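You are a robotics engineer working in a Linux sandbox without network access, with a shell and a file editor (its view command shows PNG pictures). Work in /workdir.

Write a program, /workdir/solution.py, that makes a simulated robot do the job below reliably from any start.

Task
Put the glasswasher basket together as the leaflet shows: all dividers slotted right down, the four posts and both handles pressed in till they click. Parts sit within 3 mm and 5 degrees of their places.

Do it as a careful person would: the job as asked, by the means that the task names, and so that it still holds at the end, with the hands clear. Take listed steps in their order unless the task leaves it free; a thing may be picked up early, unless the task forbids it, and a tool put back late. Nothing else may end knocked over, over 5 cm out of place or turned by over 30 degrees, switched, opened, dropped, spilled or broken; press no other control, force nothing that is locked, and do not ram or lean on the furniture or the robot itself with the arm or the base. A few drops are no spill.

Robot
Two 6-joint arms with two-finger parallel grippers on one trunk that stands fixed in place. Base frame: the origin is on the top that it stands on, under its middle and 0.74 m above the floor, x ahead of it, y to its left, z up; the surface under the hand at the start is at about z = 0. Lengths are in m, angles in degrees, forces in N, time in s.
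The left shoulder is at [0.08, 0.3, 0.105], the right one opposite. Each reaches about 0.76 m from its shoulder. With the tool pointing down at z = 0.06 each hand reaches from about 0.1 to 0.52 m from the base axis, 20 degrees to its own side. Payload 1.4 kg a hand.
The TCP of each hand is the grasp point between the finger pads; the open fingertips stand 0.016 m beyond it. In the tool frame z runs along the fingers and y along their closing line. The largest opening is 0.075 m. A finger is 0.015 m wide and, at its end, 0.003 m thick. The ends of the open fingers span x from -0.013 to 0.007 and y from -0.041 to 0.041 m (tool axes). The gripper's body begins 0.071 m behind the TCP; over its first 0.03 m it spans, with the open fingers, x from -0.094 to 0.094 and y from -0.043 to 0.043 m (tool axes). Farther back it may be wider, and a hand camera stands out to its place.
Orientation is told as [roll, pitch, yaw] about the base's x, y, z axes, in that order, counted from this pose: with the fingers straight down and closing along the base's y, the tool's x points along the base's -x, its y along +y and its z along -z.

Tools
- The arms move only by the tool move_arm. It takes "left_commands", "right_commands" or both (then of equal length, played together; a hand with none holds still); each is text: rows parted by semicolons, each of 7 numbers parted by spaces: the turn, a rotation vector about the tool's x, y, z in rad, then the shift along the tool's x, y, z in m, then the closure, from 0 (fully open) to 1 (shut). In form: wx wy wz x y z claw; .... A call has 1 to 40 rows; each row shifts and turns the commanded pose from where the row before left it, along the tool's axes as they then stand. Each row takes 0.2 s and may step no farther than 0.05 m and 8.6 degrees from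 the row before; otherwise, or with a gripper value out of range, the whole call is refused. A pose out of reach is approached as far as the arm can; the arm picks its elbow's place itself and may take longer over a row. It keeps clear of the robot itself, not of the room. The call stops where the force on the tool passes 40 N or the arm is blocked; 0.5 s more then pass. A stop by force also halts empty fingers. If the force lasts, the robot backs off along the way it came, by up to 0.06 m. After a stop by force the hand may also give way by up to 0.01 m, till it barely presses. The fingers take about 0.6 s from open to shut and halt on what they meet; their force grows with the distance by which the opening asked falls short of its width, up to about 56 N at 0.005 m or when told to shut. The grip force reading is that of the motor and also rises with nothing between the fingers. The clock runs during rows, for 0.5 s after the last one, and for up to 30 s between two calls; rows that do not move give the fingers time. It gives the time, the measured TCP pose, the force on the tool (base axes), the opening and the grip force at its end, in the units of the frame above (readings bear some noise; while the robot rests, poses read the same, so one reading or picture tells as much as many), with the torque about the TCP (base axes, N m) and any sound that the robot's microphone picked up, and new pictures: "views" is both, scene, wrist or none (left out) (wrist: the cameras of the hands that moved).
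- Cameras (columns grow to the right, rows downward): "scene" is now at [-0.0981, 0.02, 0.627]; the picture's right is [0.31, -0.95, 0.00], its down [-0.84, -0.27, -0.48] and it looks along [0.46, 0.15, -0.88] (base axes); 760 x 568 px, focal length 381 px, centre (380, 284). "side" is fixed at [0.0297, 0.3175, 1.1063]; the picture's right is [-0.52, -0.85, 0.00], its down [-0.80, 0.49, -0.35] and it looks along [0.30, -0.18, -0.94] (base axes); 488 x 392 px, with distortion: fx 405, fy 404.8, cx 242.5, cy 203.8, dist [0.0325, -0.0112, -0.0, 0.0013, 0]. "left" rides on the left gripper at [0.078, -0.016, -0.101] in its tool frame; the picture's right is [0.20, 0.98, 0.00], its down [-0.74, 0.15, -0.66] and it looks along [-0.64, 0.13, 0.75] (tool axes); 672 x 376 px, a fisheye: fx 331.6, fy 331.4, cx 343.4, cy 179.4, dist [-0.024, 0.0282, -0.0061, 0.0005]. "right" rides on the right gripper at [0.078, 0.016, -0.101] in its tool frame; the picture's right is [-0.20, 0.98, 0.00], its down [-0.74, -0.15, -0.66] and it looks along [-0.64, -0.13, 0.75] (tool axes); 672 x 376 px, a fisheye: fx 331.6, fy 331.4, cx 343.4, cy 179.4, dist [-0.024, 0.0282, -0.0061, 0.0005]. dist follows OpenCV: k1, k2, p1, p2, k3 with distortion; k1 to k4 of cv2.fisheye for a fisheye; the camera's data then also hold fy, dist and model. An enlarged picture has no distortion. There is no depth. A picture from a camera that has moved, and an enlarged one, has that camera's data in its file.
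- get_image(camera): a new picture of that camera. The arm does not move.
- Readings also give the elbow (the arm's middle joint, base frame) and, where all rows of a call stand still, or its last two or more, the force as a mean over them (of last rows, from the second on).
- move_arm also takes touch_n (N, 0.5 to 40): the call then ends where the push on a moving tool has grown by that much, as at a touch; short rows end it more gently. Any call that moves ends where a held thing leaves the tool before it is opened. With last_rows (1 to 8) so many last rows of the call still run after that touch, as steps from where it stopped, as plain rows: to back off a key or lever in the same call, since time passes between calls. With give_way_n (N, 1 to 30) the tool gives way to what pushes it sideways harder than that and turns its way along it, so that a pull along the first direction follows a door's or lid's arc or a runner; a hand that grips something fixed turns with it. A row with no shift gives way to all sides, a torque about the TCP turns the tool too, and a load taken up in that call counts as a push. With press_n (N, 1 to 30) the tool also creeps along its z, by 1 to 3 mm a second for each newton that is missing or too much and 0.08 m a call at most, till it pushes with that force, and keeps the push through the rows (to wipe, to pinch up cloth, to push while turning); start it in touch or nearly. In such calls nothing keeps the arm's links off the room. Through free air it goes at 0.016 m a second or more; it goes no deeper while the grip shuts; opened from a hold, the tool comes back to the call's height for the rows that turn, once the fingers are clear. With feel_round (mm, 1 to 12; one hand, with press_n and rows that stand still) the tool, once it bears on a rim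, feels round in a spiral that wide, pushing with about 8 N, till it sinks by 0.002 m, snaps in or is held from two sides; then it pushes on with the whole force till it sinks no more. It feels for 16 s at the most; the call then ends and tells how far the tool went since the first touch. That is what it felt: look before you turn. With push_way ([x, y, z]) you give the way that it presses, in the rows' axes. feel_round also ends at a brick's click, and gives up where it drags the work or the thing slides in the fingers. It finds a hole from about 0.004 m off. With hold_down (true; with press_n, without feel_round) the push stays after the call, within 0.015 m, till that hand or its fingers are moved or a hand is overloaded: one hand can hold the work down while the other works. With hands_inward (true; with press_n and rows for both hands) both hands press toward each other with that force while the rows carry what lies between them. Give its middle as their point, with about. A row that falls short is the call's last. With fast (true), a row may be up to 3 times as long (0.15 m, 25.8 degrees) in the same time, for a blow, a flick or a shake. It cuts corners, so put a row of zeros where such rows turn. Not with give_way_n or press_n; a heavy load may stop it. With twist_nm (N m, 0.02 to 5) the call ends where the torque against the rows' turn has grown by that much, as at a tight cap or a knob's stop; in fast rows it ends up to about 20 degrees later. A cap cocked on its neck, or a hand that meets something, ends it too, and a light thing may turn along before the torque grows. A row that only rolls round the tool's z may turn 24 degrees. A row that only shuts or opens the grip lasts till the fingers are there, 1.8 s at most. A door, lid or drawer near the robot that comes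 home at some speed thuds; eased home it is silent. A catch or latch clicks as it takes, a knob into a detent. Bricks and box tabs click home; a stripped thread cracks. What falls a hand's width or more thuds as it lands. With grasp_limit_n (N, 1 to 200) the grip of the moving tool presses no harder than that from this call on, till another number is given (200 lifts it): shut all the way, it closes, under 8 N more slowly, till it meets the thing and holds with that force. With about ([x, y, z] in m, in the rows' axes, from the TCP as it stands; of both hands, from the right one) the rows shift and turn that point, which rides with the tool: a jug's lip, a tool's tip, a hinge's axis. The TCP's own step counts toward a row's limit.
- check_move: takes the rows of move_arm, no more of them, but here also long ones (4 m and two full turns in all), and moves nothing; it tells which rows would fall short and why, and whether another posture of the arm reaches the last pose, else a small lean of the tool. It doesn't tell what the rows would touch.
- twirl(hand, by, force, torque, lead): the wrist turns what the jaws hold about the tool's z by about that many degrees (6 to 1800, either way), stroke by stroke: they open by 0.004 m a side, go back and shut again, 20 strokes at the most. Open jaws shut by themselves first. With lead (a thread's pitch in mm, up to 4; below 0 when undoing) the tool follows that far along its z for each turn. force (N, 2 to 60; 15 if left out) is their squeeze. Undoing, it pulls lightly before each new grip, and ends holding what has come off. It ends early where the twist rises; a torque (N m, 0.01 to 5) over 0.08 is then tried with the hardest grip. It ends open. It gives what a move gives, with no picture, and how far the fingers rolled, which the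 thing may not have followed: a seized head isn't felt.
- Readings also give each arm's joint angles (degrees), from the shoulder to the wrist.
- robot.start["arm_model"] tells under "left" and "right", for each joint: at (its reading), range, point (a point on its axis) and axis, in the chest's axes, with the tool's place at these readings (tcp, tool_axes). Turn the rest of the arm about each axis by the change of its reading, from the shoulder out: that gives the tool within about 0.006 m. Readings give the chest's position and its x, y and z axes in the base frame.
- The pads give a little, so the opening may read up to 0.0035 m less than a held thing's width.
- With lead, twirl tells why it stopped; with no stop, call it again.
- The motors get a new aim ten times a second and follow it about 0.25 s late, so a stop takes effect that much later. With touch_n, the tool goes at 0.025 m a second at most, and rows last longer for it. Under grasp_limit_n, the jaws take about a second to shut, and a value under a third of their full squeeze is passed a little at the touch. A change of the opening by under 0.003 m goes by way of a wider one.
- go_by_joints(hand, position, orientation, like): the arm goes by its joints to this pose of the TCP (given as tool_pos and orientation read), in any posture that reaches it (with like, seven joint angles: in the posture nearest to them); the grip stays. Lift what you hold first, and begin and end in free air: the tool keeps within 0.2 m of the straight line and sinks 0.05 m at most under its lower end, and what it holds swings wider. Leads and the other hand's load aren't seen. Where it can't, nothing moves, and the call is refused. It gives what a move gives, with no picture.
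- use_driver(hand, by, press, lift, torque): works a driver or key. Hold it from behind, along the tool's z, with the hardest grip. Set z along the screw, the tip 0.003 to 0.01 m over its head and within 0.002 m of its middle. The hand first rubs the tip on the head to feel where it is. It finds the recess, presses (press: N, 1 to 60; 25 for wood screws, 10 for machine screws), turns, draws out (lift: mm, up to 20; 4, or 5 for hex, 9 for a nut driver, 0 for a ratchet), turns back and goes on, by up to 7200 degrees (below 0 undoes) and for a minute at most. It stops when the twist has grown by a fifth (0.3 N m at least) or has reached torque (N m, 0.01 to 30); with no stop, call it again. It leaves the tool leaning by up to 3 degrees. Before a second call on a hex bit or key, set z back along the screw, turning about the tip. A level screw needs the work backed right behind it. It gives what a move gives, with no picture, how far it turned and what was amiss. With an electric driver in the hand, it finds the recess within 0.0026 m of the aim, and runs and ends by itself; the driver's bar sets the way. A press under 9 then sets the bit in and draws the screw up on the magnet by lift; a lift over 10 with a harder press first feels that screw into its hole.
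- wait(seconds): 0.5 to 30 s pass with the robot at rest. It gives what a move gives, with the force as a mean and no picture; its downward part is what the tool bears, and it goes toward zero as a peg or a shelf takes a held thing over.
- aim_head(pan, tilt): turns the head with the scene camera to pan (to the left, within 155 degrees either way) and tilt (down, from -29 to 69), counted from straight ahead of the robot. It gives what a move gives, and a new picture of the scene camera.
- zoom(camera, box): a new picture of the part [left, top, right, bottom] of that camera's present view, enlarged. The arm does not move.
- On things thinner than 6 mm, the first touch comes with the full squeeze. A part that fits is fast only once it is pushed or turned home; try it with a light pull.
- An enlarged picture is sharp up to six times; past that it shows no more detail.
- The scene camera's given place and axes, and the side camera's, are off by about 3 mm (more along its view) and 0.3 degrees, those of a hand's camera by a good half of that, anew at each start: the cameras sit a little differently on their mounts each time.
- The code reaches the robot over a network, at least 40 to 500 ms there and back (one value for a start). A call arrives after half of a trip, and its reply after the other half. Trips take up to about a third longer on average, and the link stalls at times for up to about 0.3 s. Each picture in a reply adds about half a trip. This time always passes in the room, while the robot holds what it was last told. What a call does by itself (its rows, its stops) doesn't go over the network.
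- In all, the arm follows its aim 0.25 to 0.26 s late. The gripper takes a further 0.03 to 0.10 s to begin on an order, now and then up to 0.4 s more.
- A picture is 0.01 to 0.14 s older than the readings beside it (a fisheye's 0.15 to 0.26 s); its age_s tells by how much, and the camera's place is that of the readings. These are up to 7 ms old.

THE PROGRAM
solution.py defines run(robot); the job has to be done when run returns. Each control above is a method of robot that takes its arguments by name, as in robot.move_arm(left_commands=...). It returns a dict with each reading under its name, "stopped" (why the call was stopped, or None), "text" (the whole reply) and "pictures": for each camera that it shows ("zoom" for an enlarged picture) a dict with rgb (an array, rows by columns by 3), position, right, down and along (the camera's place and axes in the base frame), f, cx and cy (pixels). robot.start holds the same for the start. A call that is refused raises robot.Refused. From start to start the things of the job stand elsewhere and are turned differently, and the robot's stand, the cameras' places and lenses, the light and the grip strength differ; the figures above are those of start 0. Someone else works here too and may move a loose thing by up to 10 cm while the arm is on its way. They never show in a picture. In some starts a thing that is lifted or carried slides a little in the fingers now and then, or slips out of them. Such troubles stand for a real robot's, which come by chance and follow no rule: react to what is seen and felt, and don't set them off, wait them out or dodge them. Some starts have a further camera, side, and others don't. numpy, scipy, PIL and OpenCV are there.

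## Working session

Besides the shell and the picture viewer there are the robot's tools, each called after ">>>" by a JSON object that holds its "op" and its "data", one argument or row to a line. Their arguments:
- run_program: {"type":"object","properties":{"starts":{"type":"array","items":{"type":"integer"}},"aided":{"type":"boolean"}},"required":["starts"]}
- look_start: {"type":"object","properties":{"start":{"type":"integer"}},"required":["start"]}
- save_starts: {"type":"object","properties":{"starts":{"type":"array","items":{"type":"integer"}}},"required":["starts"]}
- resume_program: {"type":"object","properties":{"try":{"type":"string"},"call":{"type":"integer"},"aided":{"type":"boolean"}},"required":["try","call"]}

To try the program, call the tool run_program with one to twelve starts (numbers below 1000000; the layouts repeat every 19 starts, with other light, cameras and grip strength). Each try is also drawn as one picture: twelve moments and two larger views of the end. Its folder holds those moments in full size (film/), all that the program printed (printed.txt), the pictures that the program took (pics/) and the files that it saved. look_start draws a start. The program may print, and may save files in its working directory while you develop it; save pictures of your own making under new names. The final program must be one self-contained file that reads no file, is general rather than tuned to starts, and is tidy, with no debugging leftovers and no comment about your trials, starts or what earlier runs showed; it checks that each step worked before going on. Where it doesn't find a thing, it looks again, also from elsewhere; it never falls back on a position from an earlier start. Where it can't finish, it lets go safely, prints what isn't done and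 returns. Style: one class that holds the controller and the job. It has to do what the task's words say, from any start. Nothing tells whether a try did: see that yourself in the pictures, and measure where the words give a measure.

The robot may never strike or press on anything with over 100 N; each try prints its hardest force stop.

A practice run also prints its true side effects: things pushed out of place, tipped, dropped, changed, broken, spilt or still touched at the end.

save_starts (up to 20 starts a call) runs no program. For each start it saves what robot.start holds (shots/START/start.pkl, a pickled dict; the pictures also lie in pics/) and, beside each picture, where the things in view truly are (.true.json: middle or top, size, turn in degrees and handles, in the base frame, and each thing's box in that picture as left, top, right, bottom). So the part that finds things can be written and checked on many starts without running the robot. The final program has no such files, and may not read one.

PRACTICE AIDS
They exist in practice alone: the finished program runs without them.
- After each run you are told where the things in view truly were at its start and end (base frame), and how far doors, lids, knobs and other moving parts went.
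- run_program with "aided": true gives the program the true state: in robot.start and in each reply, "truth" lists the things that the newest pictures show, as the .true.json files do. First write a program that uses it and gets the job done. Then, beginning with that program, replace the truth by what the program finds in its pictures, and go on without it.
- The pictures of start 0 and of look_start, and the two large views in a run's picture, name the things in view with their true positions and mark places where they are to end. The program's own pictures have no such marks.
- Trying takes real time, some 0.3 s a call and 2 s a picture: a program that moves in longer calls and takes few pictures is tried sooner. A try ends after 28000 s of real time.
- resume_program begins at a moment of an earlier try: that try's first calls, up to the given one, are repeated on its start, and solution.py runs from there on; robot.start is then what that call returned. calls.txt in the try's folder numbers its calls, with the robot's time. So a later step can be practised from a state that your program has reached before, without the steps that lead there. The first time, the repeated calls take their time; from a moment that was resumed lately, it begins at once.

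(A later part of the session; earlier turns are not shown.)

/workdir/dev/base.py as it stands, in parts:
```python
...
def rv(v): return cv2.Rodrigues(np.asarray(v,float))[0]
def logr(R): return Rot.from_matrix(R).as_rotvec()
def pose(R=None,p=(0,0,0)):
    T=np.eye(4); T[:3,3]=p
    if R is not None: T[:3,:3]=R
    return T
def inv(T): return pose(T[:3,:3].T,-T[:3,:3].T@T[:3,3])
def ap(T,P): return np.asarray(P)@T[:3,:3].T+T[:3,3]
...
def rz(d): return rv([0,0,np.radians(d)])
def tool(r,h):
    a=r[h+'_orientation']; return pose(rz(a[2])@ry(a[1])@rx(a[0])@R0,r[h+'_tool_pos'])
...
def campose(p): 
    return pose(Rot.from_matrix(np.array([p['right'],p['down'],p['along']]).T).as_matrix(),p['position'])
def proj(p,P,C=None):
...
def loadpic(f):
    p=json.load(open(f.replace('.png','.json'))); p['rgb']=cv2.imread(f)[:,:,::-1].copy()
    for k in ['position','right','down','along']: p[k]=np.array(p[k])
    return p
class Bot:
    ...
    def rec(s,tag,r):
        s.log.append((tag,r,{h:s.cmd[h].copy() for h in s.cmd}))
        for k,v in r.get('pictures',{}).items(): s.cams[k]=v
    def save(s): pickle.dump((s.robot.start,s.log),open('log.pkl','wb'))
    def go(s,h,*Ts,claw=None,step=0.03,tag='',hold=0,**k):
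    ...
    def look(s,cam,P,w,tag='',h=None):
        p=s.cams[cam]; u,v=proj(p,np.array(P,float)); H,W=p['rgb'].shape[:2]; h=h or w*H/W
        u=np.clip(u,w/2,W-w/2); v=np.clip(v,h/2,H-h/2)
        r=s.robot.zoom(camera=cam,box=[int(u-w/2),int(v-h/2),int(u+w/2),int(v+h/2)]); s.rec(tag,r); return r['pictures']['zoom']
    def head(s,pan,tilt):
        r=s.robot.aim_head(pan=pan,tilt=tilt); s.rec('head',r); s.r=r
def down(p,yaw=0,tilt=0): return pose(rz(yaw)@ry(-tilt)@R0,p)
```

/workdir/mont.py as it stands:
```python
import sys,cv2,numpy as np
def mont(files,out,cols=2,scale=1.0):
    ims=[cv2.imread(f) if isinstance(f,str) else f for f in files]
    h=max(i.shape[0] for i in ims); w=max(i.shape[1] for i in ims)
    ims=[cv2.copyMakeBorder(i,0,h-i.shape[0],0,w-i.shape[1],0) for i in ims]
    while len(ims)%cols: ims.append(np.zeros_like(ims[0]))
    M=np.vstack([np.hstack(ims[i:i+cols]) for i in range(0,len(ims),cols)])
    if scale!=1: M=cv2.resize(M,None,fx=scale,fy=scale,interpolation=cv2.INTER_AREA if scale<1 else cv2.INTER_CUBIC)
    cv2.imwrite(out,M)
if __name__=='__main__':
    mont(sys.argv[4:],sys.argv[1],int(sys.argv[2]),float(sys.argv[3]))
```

View /workdir/tmp/a.png

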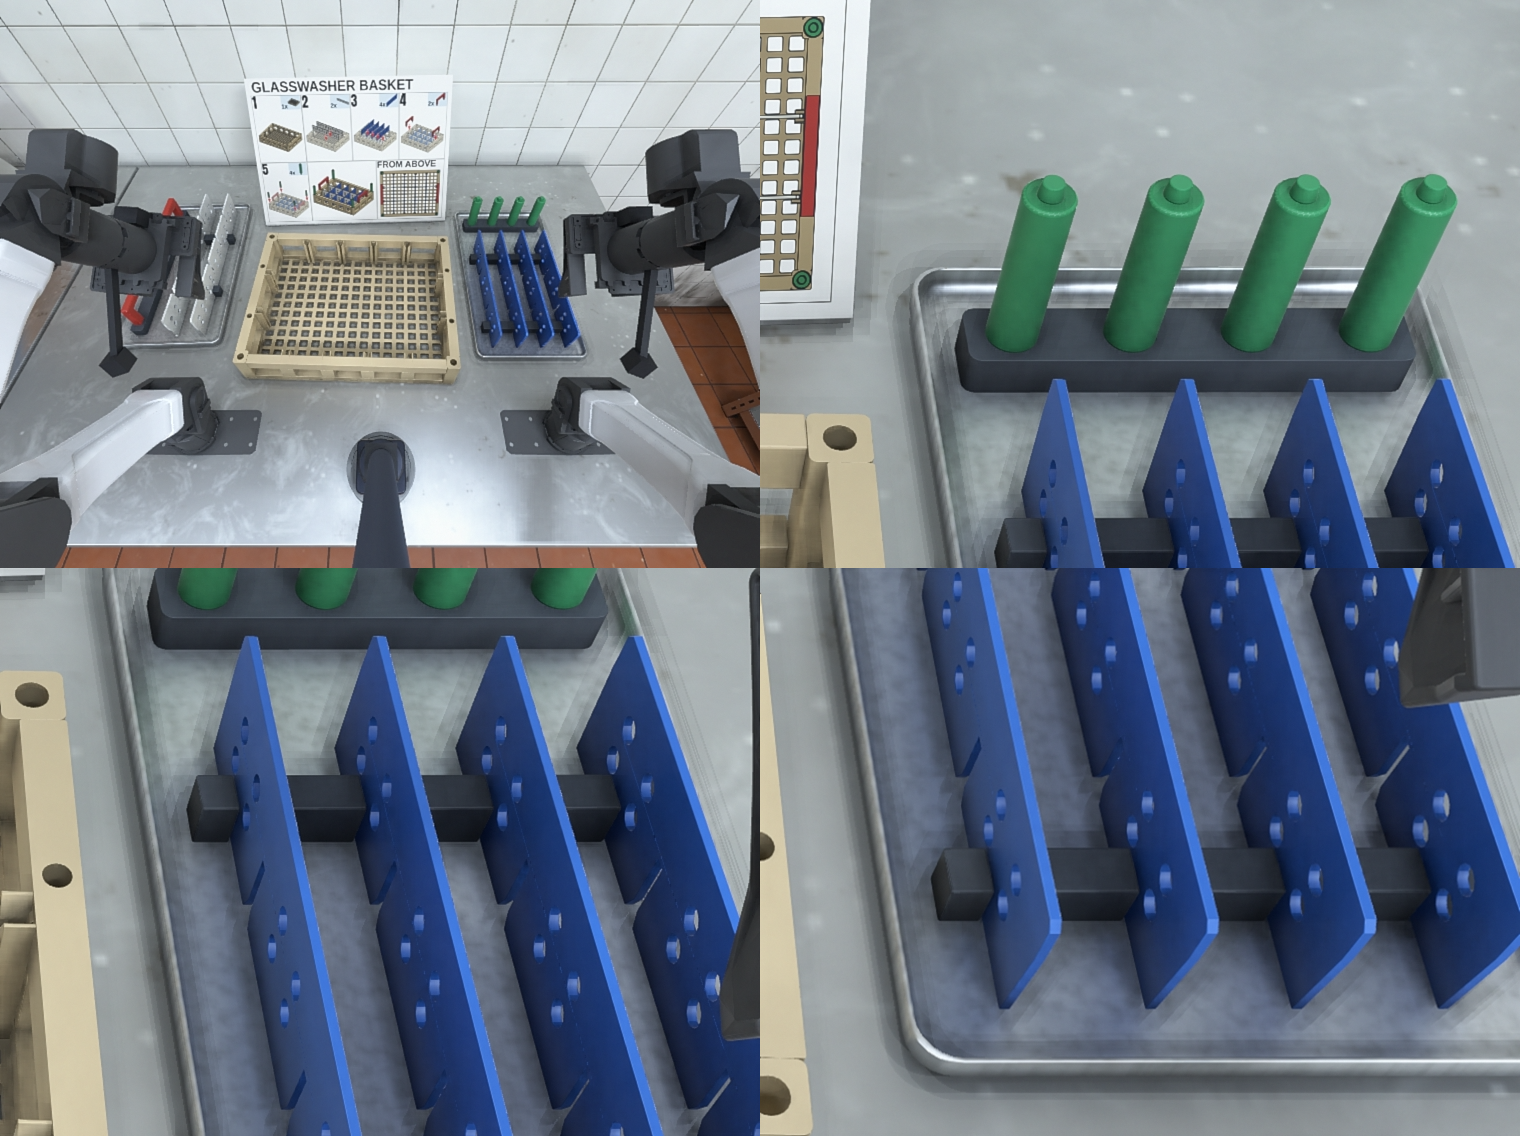

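View /workdir/tmp/b.png

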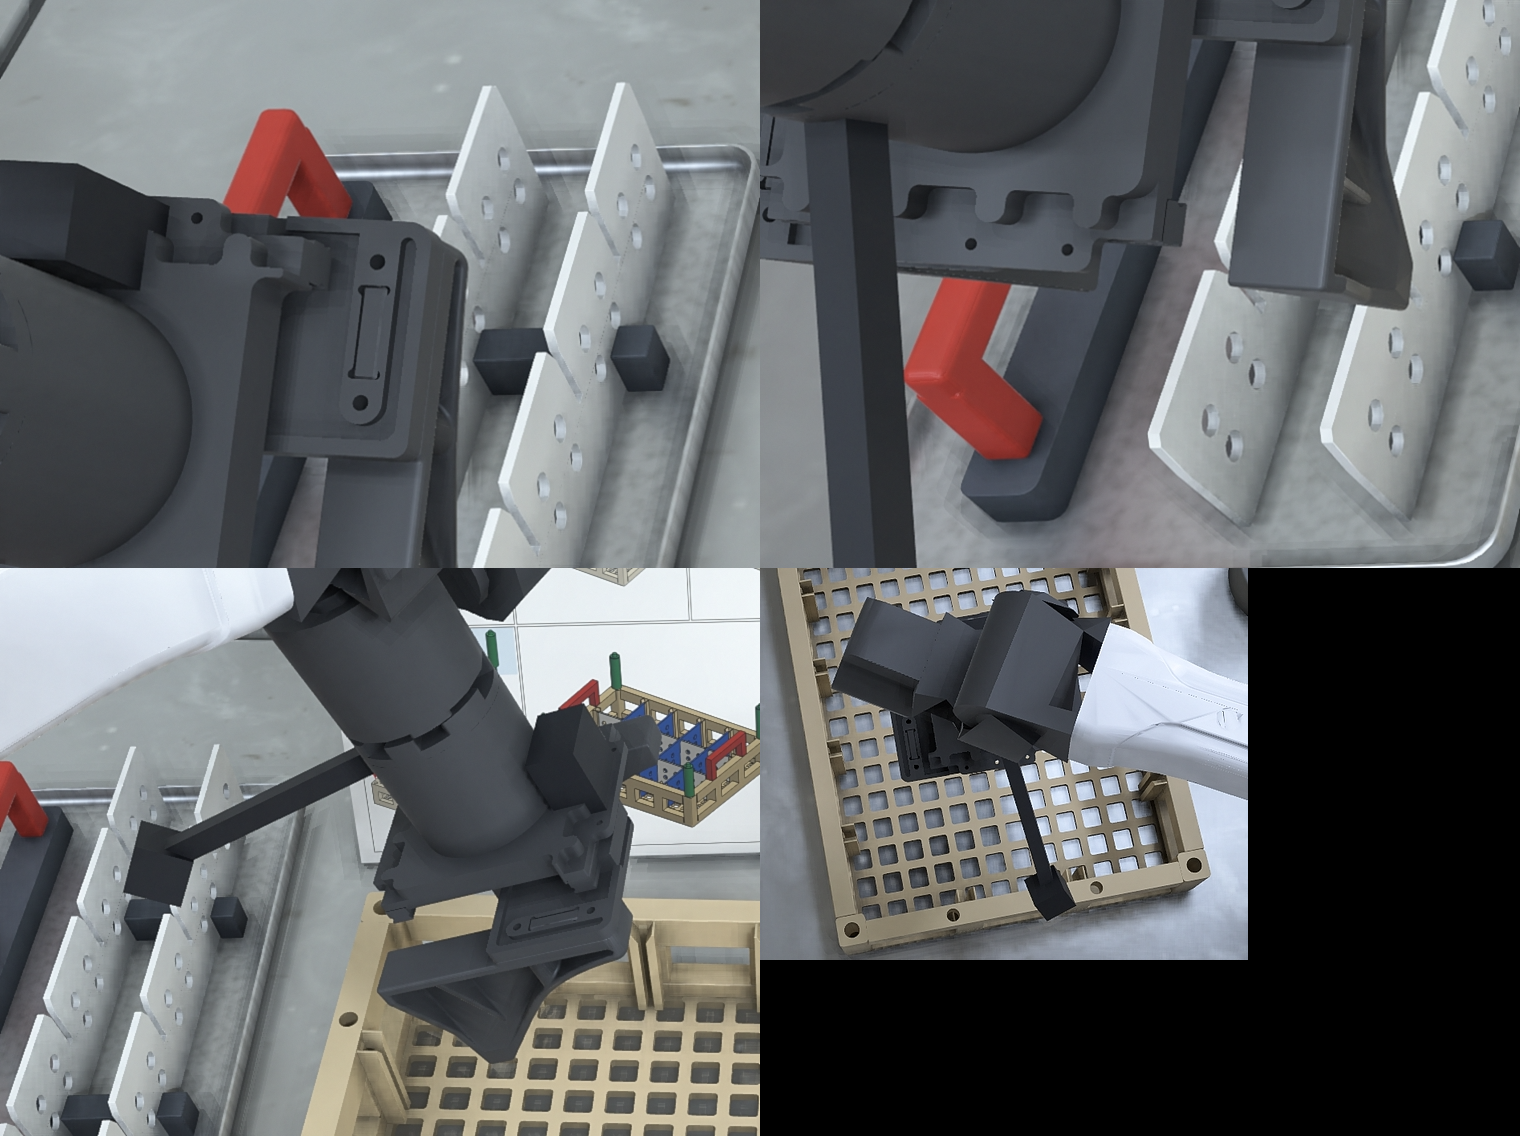

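View /workdir/tmp/c.png

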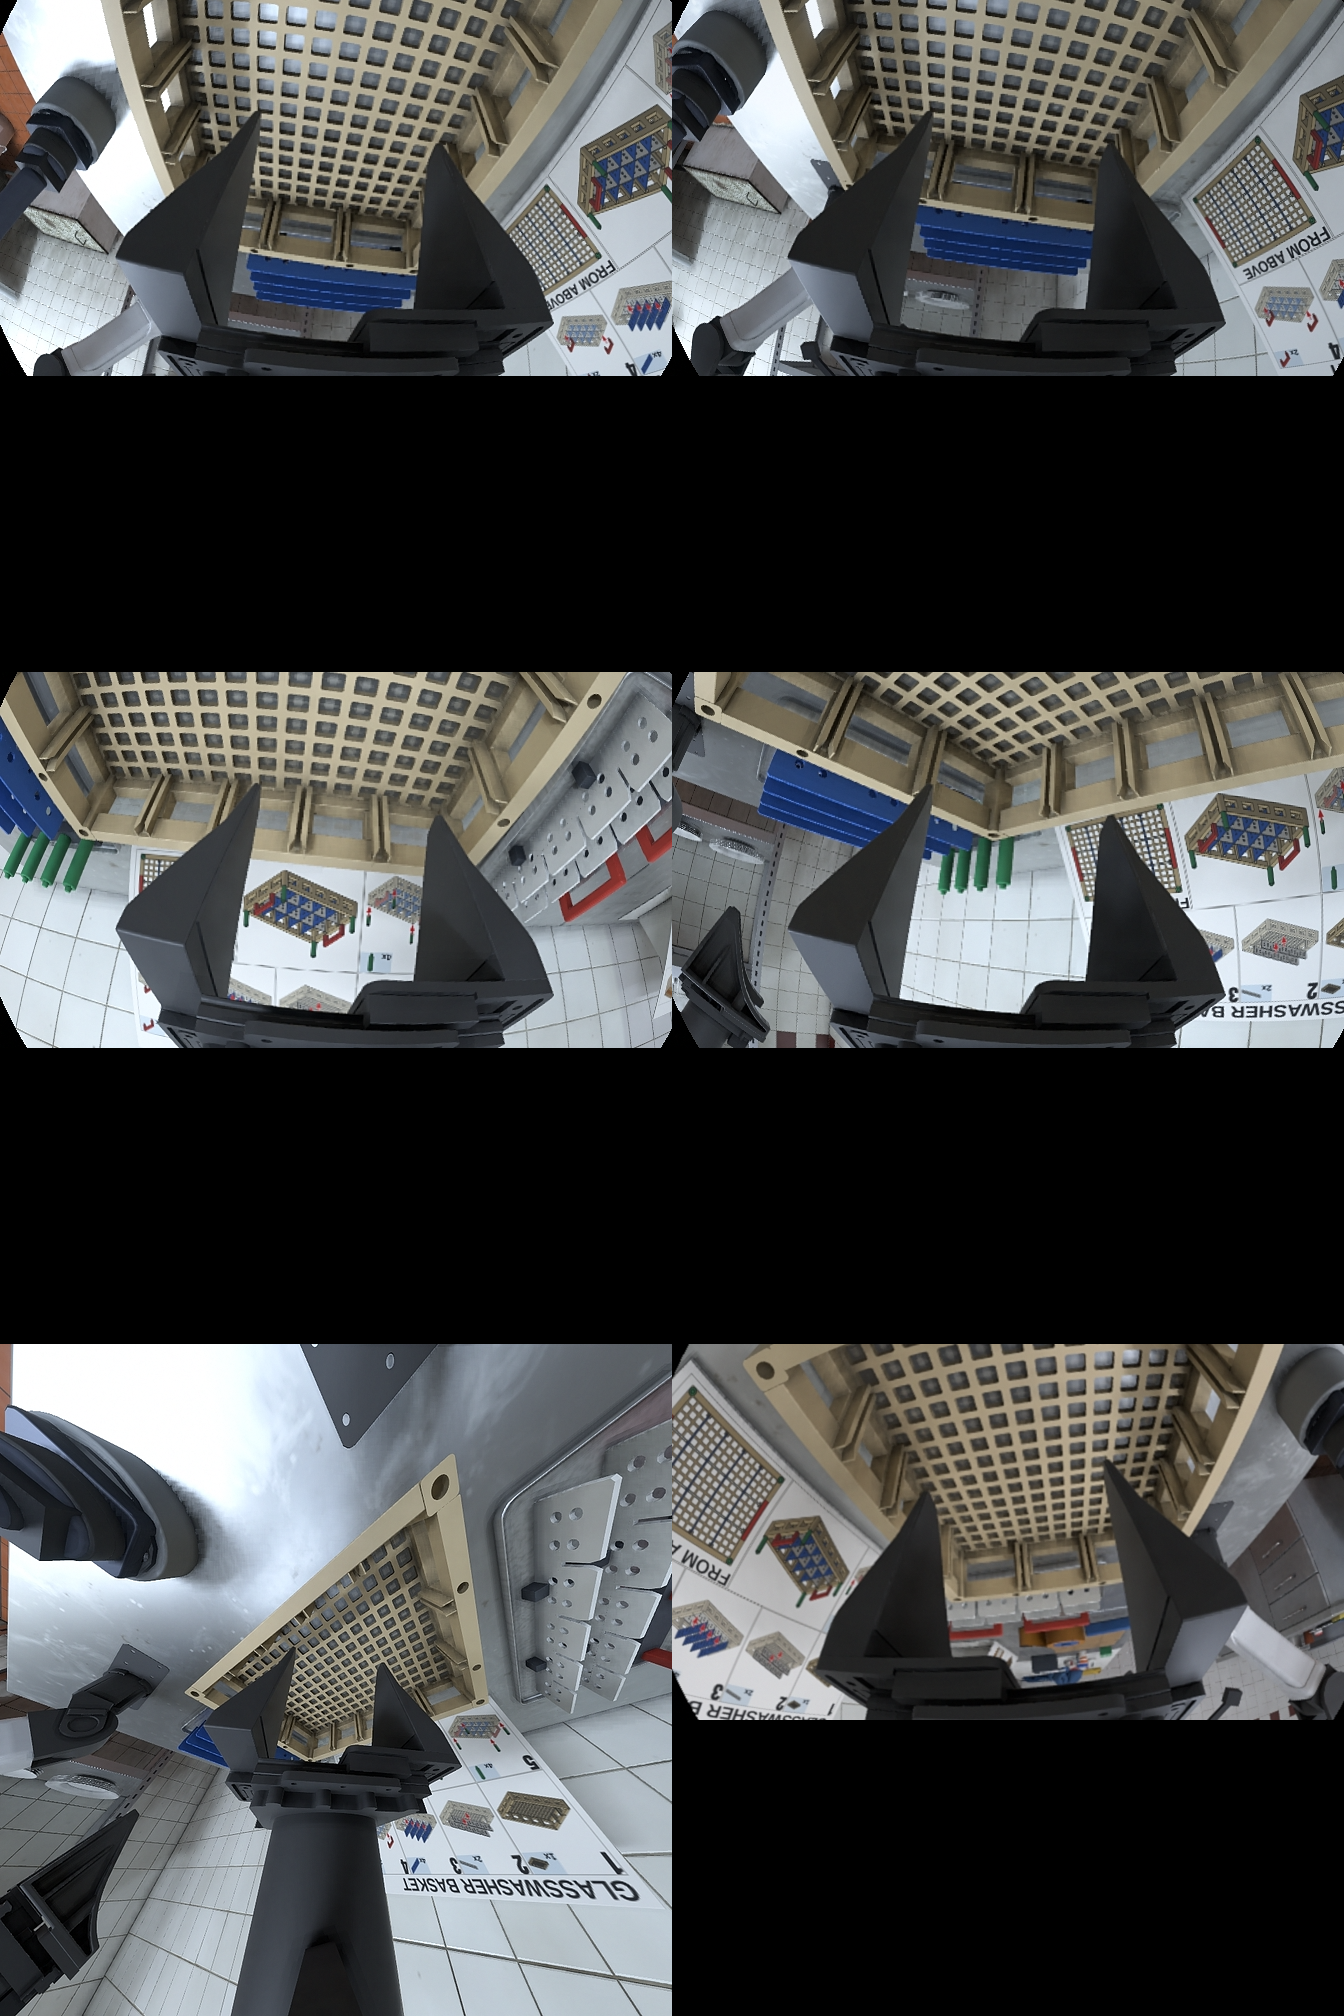

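```bash
cd /workdir
P=runs/006_start17/pics; cat $P/026_zoom.json; echo; cat $P/027_zoom.json; echo; cat $P/024_left.json; echo; cat $P/014_zoom.json; cat runs/006_start17/calls.txt | cut -c1-150 | sed -n 24,28p; cat > dev/m1.py <<'E'
import sys; sys.path.insert(0,'/workdir/dev')
from base import *
from scipy.optimize import least_squares
def rect(p,B,z,ext,res=0.00025,C=None):
    xs=np.arange(ext[0],ext[1],res); ys=np.arange(ext[3],ext[2],-res)
    X,Y=np.meshgrid(xs,ys); P=ap(B,np.stack([X,Y,np.full_like(X,z)],-1)); uv=proj(p,P,C).astype(np.float32)
    return cv2.remap(p['rgb'],uv[...,0],uv[...,1],cv2.INTER_CUBIC),xs,ys
if __name__=='__main__':
  B=pose(rz(-92),[0.287,0.052,0])
  for f in ['004_start17/pics/010','004_start17/pics/008','004_start17/pics/011','004_start17/pics/009','006_start17/pics/005']:
    p=loadpic(f'/workdir/runs/{f}_zoom.png')
    im,xs,ys=rect(p,B,0.072,[-0.2,0.2,-0.16,0.16])
    g=im.astype(float).mean(2); n,l,st,c=cv2.connectedComponentsWithStats((g<135).astype(np.uint8))
    for i in range(1,n):
        x,y=xs[0]+c[i,0]*0.00025,ys[0]-c[i,1]*0.00025
        if abs(x)>0.168 and 500<st[i,4]<3000 and abs(st[i,2]-st[i,3])<6: print(f,round(x*1e3,2),round(y*1e3,2),'d',round(np.sqrt(st[i,4]/np.pi)*0.5,2))
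E
python3 dev/m1.py
```

```text
{"position": [0.1366, 0.1432, 0.2402], "right": [0.5516, 0.8341, 0.0003], "down": [0.624, -0.413, 0.6635], "along": [0.5535, -0.3657, -0.7482], "f": 575.8, "cx": 408.9, "cy": 332.3, "age_s": 0.209}
{"position": [0.1366, 0.1432, 0.2402], "right": [0.5516, 0.8341, 0.0003], "down": [0.624, -0.413, 0.6634], "along": [0.5535, -0.3657, -0.7483], "f": 156.7, "cx": 335.8, "cy": 335.8, "age_s": 0.208}
{"position": [0.1366, 0.1432, 0.2402], "right": [0.5516, 0.8342, 0.0003], "down": [0.6241, -0.413, 0.6634], "along": [0.5534, -0.3657, -0.7483], "f": 331.6, "cx": 343.4, "cy": 179.4, "fy": 331.4, "dist": [-0.024, 0.0282, -0.0061, 0.0005], "model": "fisheye", "age_s": 0.186}
{"position": [0.3926, 0.3391, 1.0892], "right": [-0.9763, 0.2162, 0.0], "down": [0.2069, 0.9343, -0.2903], "along": [-0.0628, -0.2834, -0.9569], "f": 1349.6, "cx": 164.9, "cy": 105.3, "age_s": 0.105}24 37.0 s move_arm
25 38.9 s move_arm
26 42.5 s move_arm
27 45.2 s move_arm
004_start17/pics/010 -173.61 132.28 d 11.74
004_start17/pics/010 -176.05 55.83 d 9.84
004_start17/pics/008 173.18 134.95 d 11.7
004_start17/pics/008 176.6 58.51 d 9.79
004_start17/pics/011 -175.22 -53.98 d 9.8
004_start17/pics/011 -171.62 -130.28 d 11.62
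004_start17/pics/009 177.16 -51.45 d 9.71
004_start17/pics/009 174.59 -127.92 d 11.49
006_start17/pics/005 173.15 135.21 d 11.3
006_start17/pics/005 -173.76 132.44 d 11.08
006_start17/pics/005 176.53 58.66 d 9.46
006_start17/pics/005 -176.17 56.05 d 9.35
006_start17/pics/005 177.13 -51.29 d 9.41
006_start17/pics/005 -175.35 -53.76 d 9.33
006_start17/pics/005 174.55 -127.73 d 11.26
006_start17/pics/005 -171.75 -130.07 d 11.19
```

```bash
cd /workdir; cat > dev/m2.py <<'E'
import sys; sys.path.insert(0,'/workdir/dev')
from m1 import *
def grid(im,xs,ys,step=0.005):
    im=im[:,:,::-1].copy()
    for k in range(-100,100):
        v=k*step
        if xs[0]<=v<=xs[-1]:
            u=int(round((v-xs[0])/(xs[1]-xs[0]))); cv2.line(im,(u,0),(u,8 if k%2 else 14),(0,0,255),1)
            if k%2==0: cv2.putText(im,'%g'%round(v*1e3,1),(u-10,26),0,0.35,(0,0,255),1)
        if ys[-1]<=v<=ys[0]:
            u=int(round((ys[0]-v)/(xs[1]-xs[0]))); cv2.line(im,(0,u),(8 if k%2 else 14,u),(0,0,255),1)
            if k%2==0: cv2.putText(im,'%g'%round(v*1e3,1),(16,u+4),0,0.35,(0,0,255),1)
    return im
if __name__=='__main__':
  B=pose(rz(-92),[0.287,0.052,0])@pose(rz(0.41),[0.0006,0.0023,0])
  p=loadpic('/workdir/runs/004_start17/pics/008_zoom.png')
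  a=grid(*rect(p,B,0.072,[0.02,0.195,0.02,0.15],0.0002))
  b=grid(*rect(p,B,0.008,[0.02,0.195,0.02,0.15],0.0002))
  c=grid(*rect(p,B@pose(rx(90),[0,0.1265,0]),0.0,[0.02,0.195,-0.005,0.08],0.0002))
  d=grid(*rect(p,B@pose(rx(90),[0,0.1165,0]),0.0,[0.02,0.195,-0.005,0.08],0.0002))
  cv2.imwrite('/workdir/tmp/a.png',np.vstack([np.hstack([a,b]),np.hstack([c,d])]))
E
python3 dev/m2.py
```

```text
(no output)
```

View /workdir/tmp/a.png

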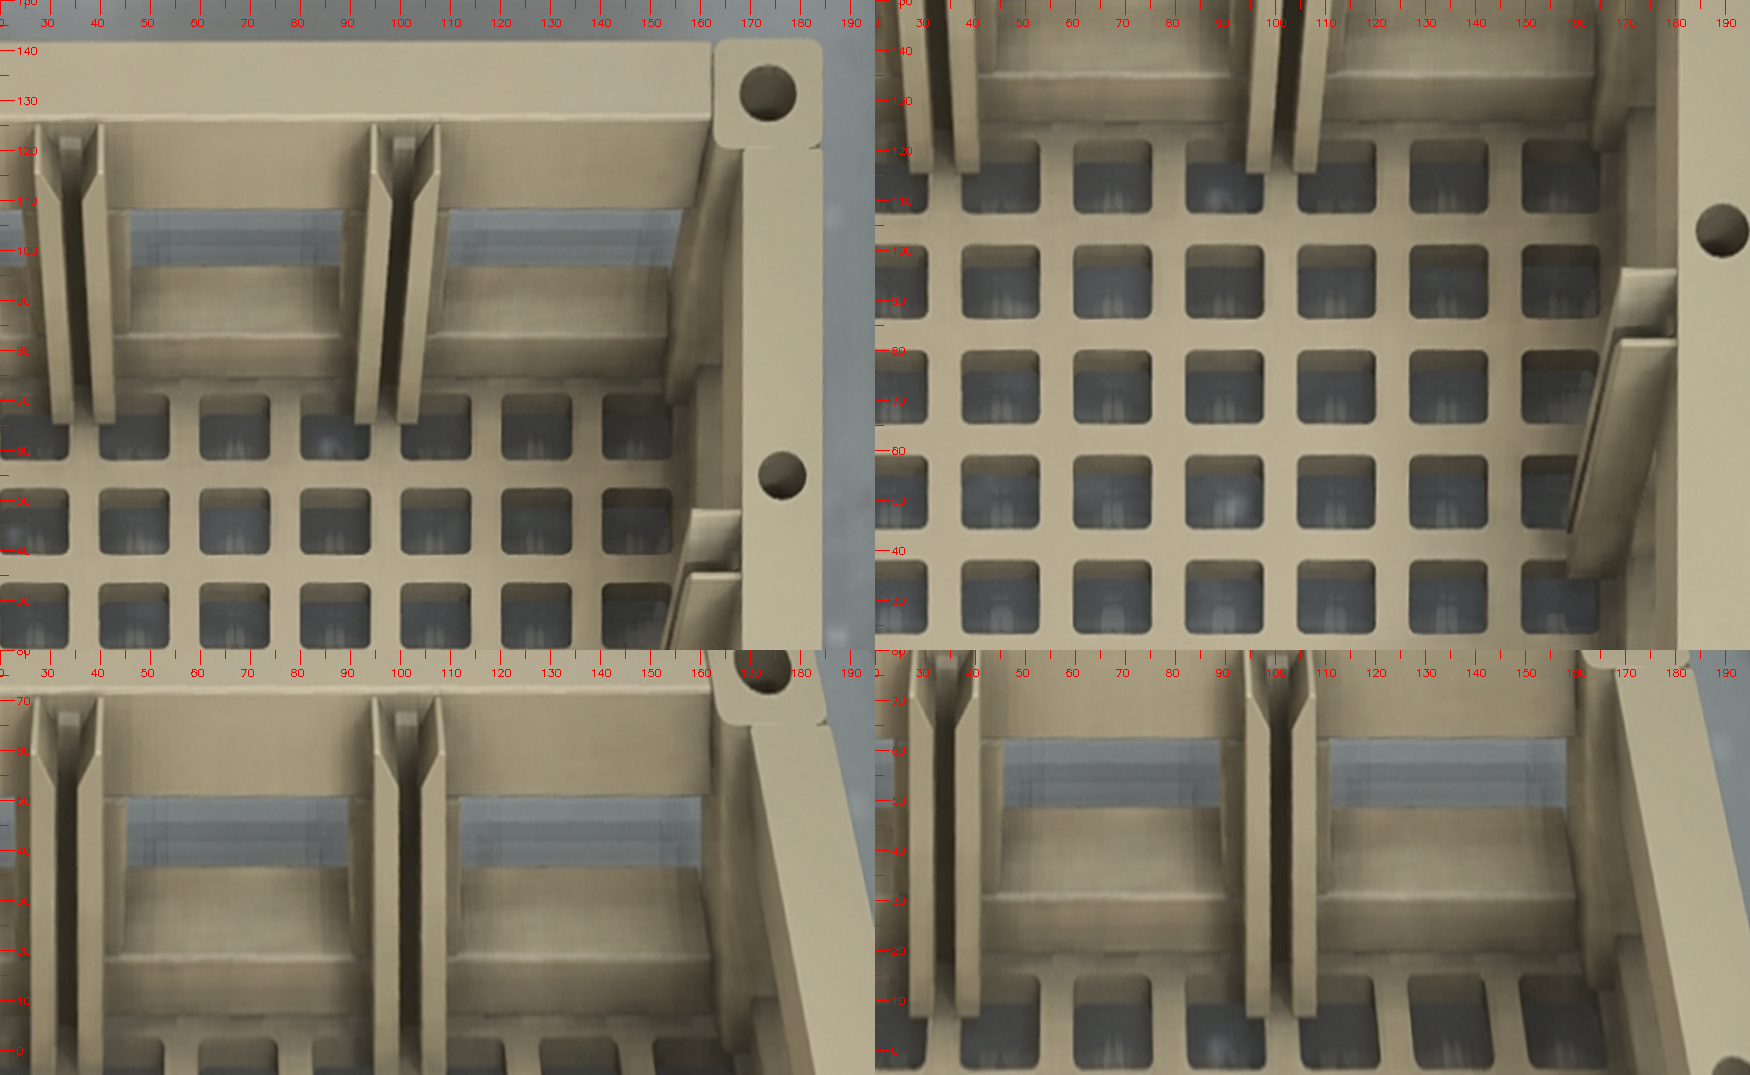

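```bash
cd /workdir; cat > dev/vis.py <<'E'
from base import *
from scipy.ndimage import map_coordinates
def seg(a,b,out,step,face=(0,0,1)):
    a,b=np.array(a,float),np.array(b,float); L=np.linalg.norm(b-a); n=max(1,int(round(L/step)))
    return [np.r_[a+(b-a)*(i+.5)/n,(b-a)/L,out,face] for i in range(n)]
BP=dict(hx=173,hy=131,hd=6,gx=176,gy=55,gd=5,ox=184,oy=142,ix=168,iy=126,px=22.3,py=21,wx=7.8,wy=7.4,fz=6,rz=71.5)
def basket_model(d=BP):
    E=[]; g=type('g',(),d)
    for sx in (-1,1):
        for sy in (-1,1):
            for cx,cy,r in ((g.hx,g.hy,g.hd),(g.gx,g.gy,g.gd)):
                for a in np.arange(16)*np.pi/8:
                    c,s=np.cos(a),np.sin(a); E.append(np.r_[sx*cx+r*c,sy*cy+r*s,72,-s,c,0,-c,-s,0,0,0,1])
    for s in (-1,1):
        E+=seg((-156,s*g.oy,g.rz),(156,s*g.oy,g.rz),(0,s,0),6)+seg((s*g.ox,-114,g.rz),(s*g.ox,114,g.rz),(s,0,0),6)
        E+=seg((-156,s*g.iy,g.rz),(156,s*g.iy,g.rz),(0,-s,0),6)+seg((s*g.ix,-114,g.rz),(s*g.ix,114,g.rz),(-s,0,0),6)
    for i in range(15):
        for j in range(12):
            x,y=(i-7)*g.px,(j-5.5)*g.py
            for s in (-1,1):
                E.append(np.r_[x+s*g.wx,y,g.fz,0,1,0,-s,0,0,0,0,1]); E.append(np.r_[x,y+s*g.wy,g.fz,1,0,0,0,-s,0,0,0,1])
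    E=np.array(E); E[:,:3]/=1e3
    boxes=[]
    for s in (-1,1):
        boxes+=[(0,s*134,36,184,8,35),(s*176,0,36,8,142,35)]
        boxes+=[(x,s*121,38,7,5,32) for x in (-100.8,-33.6,33.6,100.8)]+[(s*163,y,38,5,7,32) for y in (-42,42)]
    return dict(E=E,boxes=np.array(boxes)/1e3)
def hidden(P,eye,boxes):
    d=eye-P; d=np.where(np.abs(d)<1e-9,1e-9,d)[:,None]
    a=(boxes[:,:3]-boxes[:,3:]-P[:,None])/d; b=(boxes[:,:3]+boxes[:,3:]-P[:,None])/d
    lo=np.minimum(a,b).max(2); hi=np.maximum(a,b).min(2)
    return ((lo<hi)&(hi>1e-4)&(lo<1)).any(1)
def feat(p):
    if 'feat' not in p:
        f=p['rgb'].astype(np.float32); p['feat']=cv2.GaussianBlur(f,(0,0),0.8)
    return p['feat']
def measure(p,T,m,W):
    """T: object in camera"""
    E=m['E']; eye=inv(T)[:3,3]; I=np.eye(4)
    X=ap(T,E[:,:3]); uv=proj(p,X,I); H,Wd=p['rgb'].shape[:2]
    v=eye-E[:,:3]; v/=np.linalg.norm(v,axis=1)[:,None]
    ok=(X[:,2]>0.02)&(uv[:,0]>3)&(uv[:,0]<Wd-4)&(uv[:,1]>3)&(uv[:,1]<H-4)&((v*E[:,9:]).sum(1)>0.15)
    idx=np.flatnonzero(ok); idx=idx[~hidden(E[idx,:3],eye,m['boxes'])]
    uv=uv[idx]; t=proj(p,ap(T,E[idx,:3]+1e-4*E[idx,3:6]),I)-uv; o=proj(p,ap(T,E[idx,:3]+1e-4*E[idx,6:9]),I)-uv
    t/=np.linalg.norm(t,axis=1)[:,None]; n=np.c_[-t[:,1],t[:,0]]; sc=(n*o).sum(1); n*=np.sign(sc)[:,None]; sc=np.abs(sc)*10
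    keep=sc>0.5; idx,uv,n,t=idx[keep],uv[keep],n[keep],t[keep]
    s=np.arange(-W-2,W+2.1,0.5); pr=0
    for k in (-1,0,1):
        G=(uv[:,None]+k*t[:,None]+s[None,:,None]*n[:,None]).astype(np.float32)
        pr=pr+cv2.remap(feat(p),G[...,0],G[...,1],cv2.INTER_CUBIC,borderMode=cv2.BORDER_REPLICATE)/3
    ins,out=pr[:,:-6],pr[:,6:]; g=np.linalg.norm(pr[:,4:-2]-pr[:,2:-4],axis=2); s=s[3:-3]
    yel=lambda c:(c[...,0]+c[...,1])/2-c[...,2]
    good=(yel(ins)>12)&(yel(ins)>yel(out))
    pk=(g[:,1:-1]>=g[:,:-2])&(g[:,1:-1]>g[:,2:])&good[:,1:-1]&(g[:,1:-1]>4)
    score=pk*np.sqrt(g[:,1:-1])*np.exp(-0.5*(s[1:-1]/W)**2*2)
    j=score.argmax(1)+1; r=np.arange(len(j)); f=score.max(1)>0
    a,b,c=g[r,j-1],g[r,j],g[r,j+1]; off=s[j]+0.5*0.5*(a-c)/np.minimum(a-2*b+c,-1e-6)
    return idx[f],(uv+off[:,None]*n)[f],n[f],len(idx)
def fit(p,T,m,Ws=(8,8,5,5,3,2,2)):
    I=np.eye(4)
    for W in Ws:
        idx,q,n,tot=measure(p,T,m,W); P=m['E'][idx,:3]
        for it in range(4):
            res=lambda T:((proj(p,ap(T,P),I)-q)*n).sum(1)
            r=res(T); Jm=np.stack([(res(T@pose(rv(e[:3]),e[3:]))-r)/1e-6 for e in np.eye(6)*1e-6],1)
            w=1/(1+(r/(W/4))**2); d=-np.linalg.solve(Jm.T@(Jm*w[:,None])+np.eye(6),Jm.T@(w*r)); T=T@pose(rv(d[:3]),d[3:])
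    r=res(T)
    return T,dict(idx=idx,q=q,n=n,r=r,tot=tot,inl=(np.abs(r)<0.7).sum())
def draw(p,T,m,info=None,z=2):
    im=cv2.resize(p['rgb'][:,:,::-1],None,fx=z,fy=z,interpolation=cv2.INTER_CUBIC)
    X=ap(T,m['E'][:,:3]); ok=(X[:,2]>0.02)&~hidden(m['E'][:,:3],inv(T)[:3,3],m['boxes'])
    for u in proj(p,X[ok],np.eye(4)):
        if np.abs(u).max()<5000: cv2.circle(im,tuple(int(a) for a in (u+.5)*z-.5),1,(0,0,255),-1)
    if info:
        for u in info['q'][np.abs(info['r'])<0.7]: cv2.circle(im,tuple(int(a) for a in (u+.5)*z-.5),1,(0,255,0),-1)
    return im
def allpics(run):
    st,log=pickle.load(open(f'/workdir/runs/{run}/log.pkl','rb'))
    return st,log
E
cat > dev/m3.py <<'E'
from vis import *
import itertools
st,log=allpics('006_start17'); m=basket_model()
B=pose(rz(-92),[0.287,0.052,0])@pose(rz(0.41),[0.0006,0.0023,0])
out=[]; E={}
for tag,r,cmd in log:
    if tag in('basket','view','wz'):
        for c,p in r['pictures'].items():
            C=campose(p); h=c if c!='zoom' else 'left'
            if tag=='basket':
                T,i=fit(p,inv(C)@B,m); print((C@T)[:3,3],Rot.from_matrix((C@T)[:3,:3]).as_euler('xyz',degrees=True),i['inl'],i['tot']); out.append((p,T,i)); continue
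            if tag=='view': H=tool(r,h)
            best=None
            cands=[E[h]] if h in E else []
            if tag=='view': cands+=[pose(rv(np.radians(a))) for a in itertools.product([-3,0,3],repeat=3)]
            for D in cands:
                try: T,i=fit(p,inv(H@D@inv(H)@C)@B,m,Ws=(12,8,5,3,2,2))
                except Exception as e: continue
                if best is None or i['inl']>best[1]['inl']: best=(T,i)
            T,i=best; Ht=B@inv(T)@inv(C)@H; D=inv(H)@Ht; E[h]=D
            print(c,i['inl'],i['tot'],'world dp',np.round((Ht-H)[:3,3]*1e3,1),'tool dp',np.round(D[:3,3]*1e3,1),'tool rot',np.round(np.degrees(logr(D[:3,:3])),2),r.get(h+'_joint angles'))
            out.append((p,T,i))
pickle.dump(out,open('/workdir/tmp/fits.pkl','wb'))
import sys; sys.path.insert(0,'/workdir'); from mont import mont
mont([draw(*out[k][:2],m,out[k][2]) for k in (1,12)],'/workdir/tmp/a.png',1)
E
cd dev; time python3 m3.py
```

```text
[0.2887 0.0513 0.0017] [  0.1552  -0.0324 -91.6166] 849 1118
left 494 732 world dp [ 1.9  1.3 -2. ] tool dp [1.7 1.9 1.7] tool rot [2.6  0.22 2.79] [38.7, 5.8, 0.0, 93.2, 74.1, 81.8, -51.2]
left 399 563 world dp [ 3.2  4.5 -4.9] tool dp [5.8 3.2 3.1] tool rot [2.54 1.16 2.7 ] [44.1, 9.3, 0.0, 90.3, 66.7, 76.4, -44.1]
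left 428 574 world dp [ 4.3  4.2 -4.9] tool dp [5.6 4.3 3.2] tool rot [2.35 1.47 2.76] [50.7, 2.6, 0.0, 98.3, 64.1, 77.2, -37.6]
left 632 854 world dp [ 3.1  5.  -4.6] tool dp [-2.3  5.1  5.1] tool rot [-0.91  2.82  4.02] [44.7, 1.2, 0.0, 99.6, 72.3, 96.6, 43.6]
left 475 631 world dp [ 2.6  4.6 -5.2] tool dp [-0.8  4.6  5.8] tool rot [-0.7   2.96  4.28] [41.9, 1.3, 0.0, 99.3, 64.6, 102.6, 40.2]
left 128 348 world dp [  7.9 -11.5  -5.9] tool dp [-7.9 -1.5 12.8] tool rot [2.5  4.98 3.16] [51.2, 1.7, 0.0, 102.7, 40.2, 91.0, 1.6]
left 91 187 world dp [  4.4 -28.8   2.3] tool dp [-21.5 -15.4  12.6] tool rot [-4.67  9.47 -0.62] [51.2, 3.8, 0.0, 83.0, 57.6, 90.9, 1.4]
left 721 976 world dp [ 6.4  4.4 -3.9] tool dp [-1.4  7.6  3.9] tool rot [0.66 2.72 3.16] [53.2, 3.6, 0.0, 97.3, 78.6, 90.2, 8.0]
zoom 509 798 world dp [ 5.8  4.1 -4.6] tool dp [-1.1  7.   4.7] tool rot [0.57 2.66 3.12] None
zoom 485 551 world dp [ 6.4  4.5 -3.3] tool dp [-1.3  7.7  3.4] tool rot [0.84 2.8  3.23] None
right 484 730 world dp [ 4.6 -3.8 -3.5] tool dp [ 4.3 -4.6  2.9] tool rot [-0.92  0.94 -0.85] [40.5, -7.0, 0.0, 106.8, 73.1, 82.9, -48.4]
right 574 746 world dp [ 4.8 -4.1 -4.2] tool dp [ 5.3 -4.7  2.6] tool rot [-0.86  1.43 -0.82] [44.2, 9.0, 0.0, 90.6, 66.4, 76.4, -44.3]
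right 605 784 world dp [ 5.2 -6.  -5.6] tool dp [-4.1 -6.1  6.4] tool rot [ 1.51  0.71 -1.37] [55.6, 18.1, 0.0, 78.8, 76.7, 98.0, 54.8]
right 483 539 world dp [ 4.3 -4.5 -7.4] tool dp [ 4.7 -6.2  5.8] tool rot [ 0.29  1.99 -1.7 ] [51.7, 2.8, 0.0, 102.9, 40.0, 91.2, 1.7]
real	0m13.565s
user	0m13.409s
sys	0m0.255s
```

View /workdir/tmp/a.png

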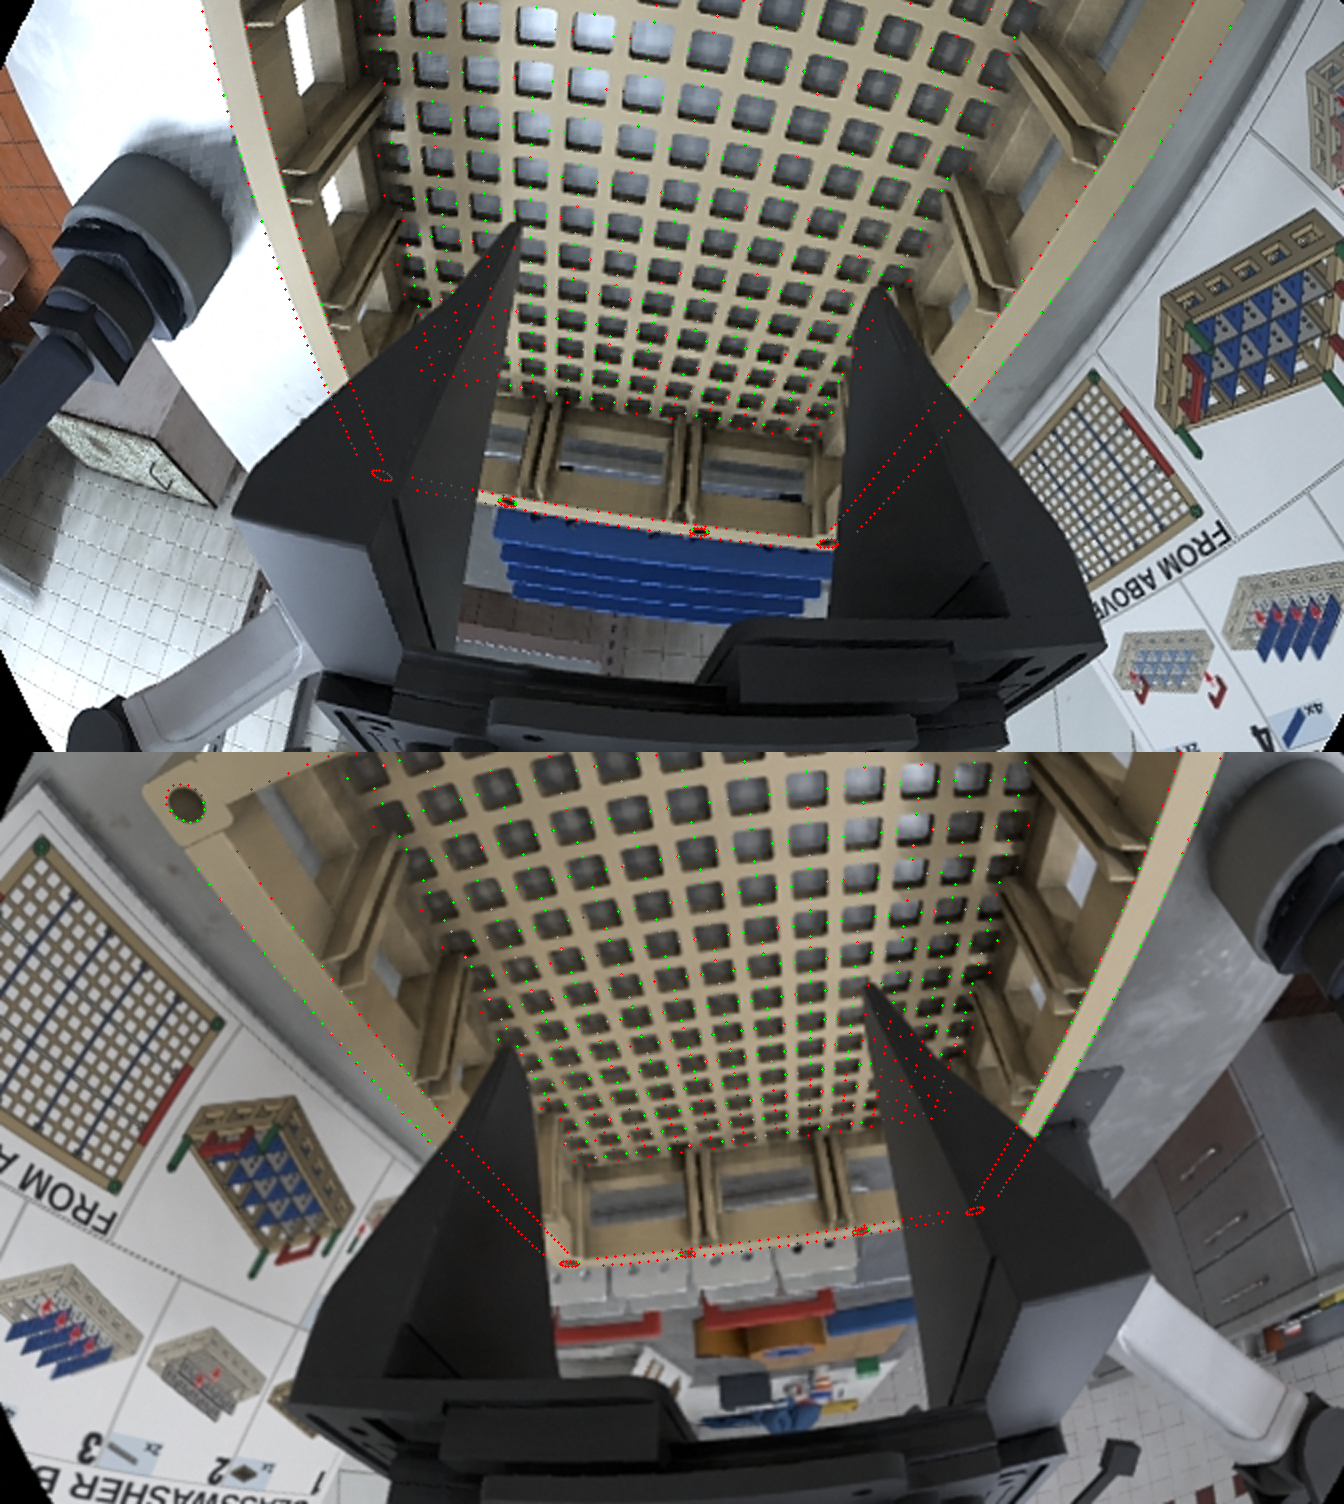

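```bash
cd /workdir; cat > solution.py <<'E'
import sys; sys.path.insert(0,'/workdir/dev')
from base import *
def run(robot):
  b=Bot(robot)
  D={'left':pose(rv(np.radians([0.6,2.7,3.2])),[-0.001,0.004,0.004]),'right':pose(rv(np.radians([0.3,1.5,-1.3])),[0.002,-0.005,0.004])}
  def up(T,z): return pose(None,[0,0,z])@T
  try:
    for h,s in [('left',1),('right',-1)]:
        b.go(h,down([0.39,0.3*s,0.17],0,15),down([0.2,0.3*s,0.2],0,30),tag='park')
    b.head(0,55)
    for h,name,T,op,show in [('left','long',down([0.398,0.342,0.06],2,15),0.5,down([0.25,0.05,0.19],-90,20)),
                 ('right','cross',down([0.327,-0.208,0.06],0,15),0.5,down([0.25,-0.05,0.19],90,20)),
                 ('left','handle',down([0.309,0.459,0.07],2,15),0.45,down([0.25,0.05,0.19],-90,20)),
                 ('right','post',down([0.51,-0.208,0.075],0,30),0.4,down([0.25,-0.05,0.19],90,30))]:
        T=T@inv(D[h])
        b.go(h,up(T,0.08),claw=op,tag='above',hold=1)
        b.look(h,[0,0,0],672,name+'_above')
        b.go(h,T,tag='at',hold=1,step=0.015)
        b.go(h,claw=1,hold=3,tag='grip')
        b.look(h,[0,0,0],672,name+'_grip')
        b.go(h,up(T,0.1),step=0.01,tag='lift')
        b.go(h,show,tag='show',hold=1,views='wrist')
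        b.look(h,[0,0,0],672,name+'_held')
        r=robot.zoom(camera=h,box=[170,0,510,340]); b.rec(name+'_held2',r)
        P=show[:3,3]-[0,0,0.03]
        if name in('long','cross'):
            b.look('scene',P,330,name)
            for dy in(-0.09,0.09): b.look('scene',P+[0,dy,0],150,name)
        else: b.look('scene',P,126,name)
        o='left' if h=='right' else 'right'; s=1 if o=='left' else -1
        b.go(o,down([0.12,0.12*s,0.2],-40*s,50),tag='other',hold=1,views='wrist')
        b.look(o,P,340,name+'_other')
        b.go(o,down([0.2,0.3*s,0.2],0,30),tag='park')
        b.go(h,up(T,0.1),tag='back')
        b.go(h,up(T,0.002),step=0.01,tag='put')
        b.go(h,claw=op,hold=2,tag='open')
        b.go(h,up(T,0.1),down([0.2,-0.3*s,0.2],0,30),tag='park')
  finally: b.save()
E
```

```text
(no output)
```

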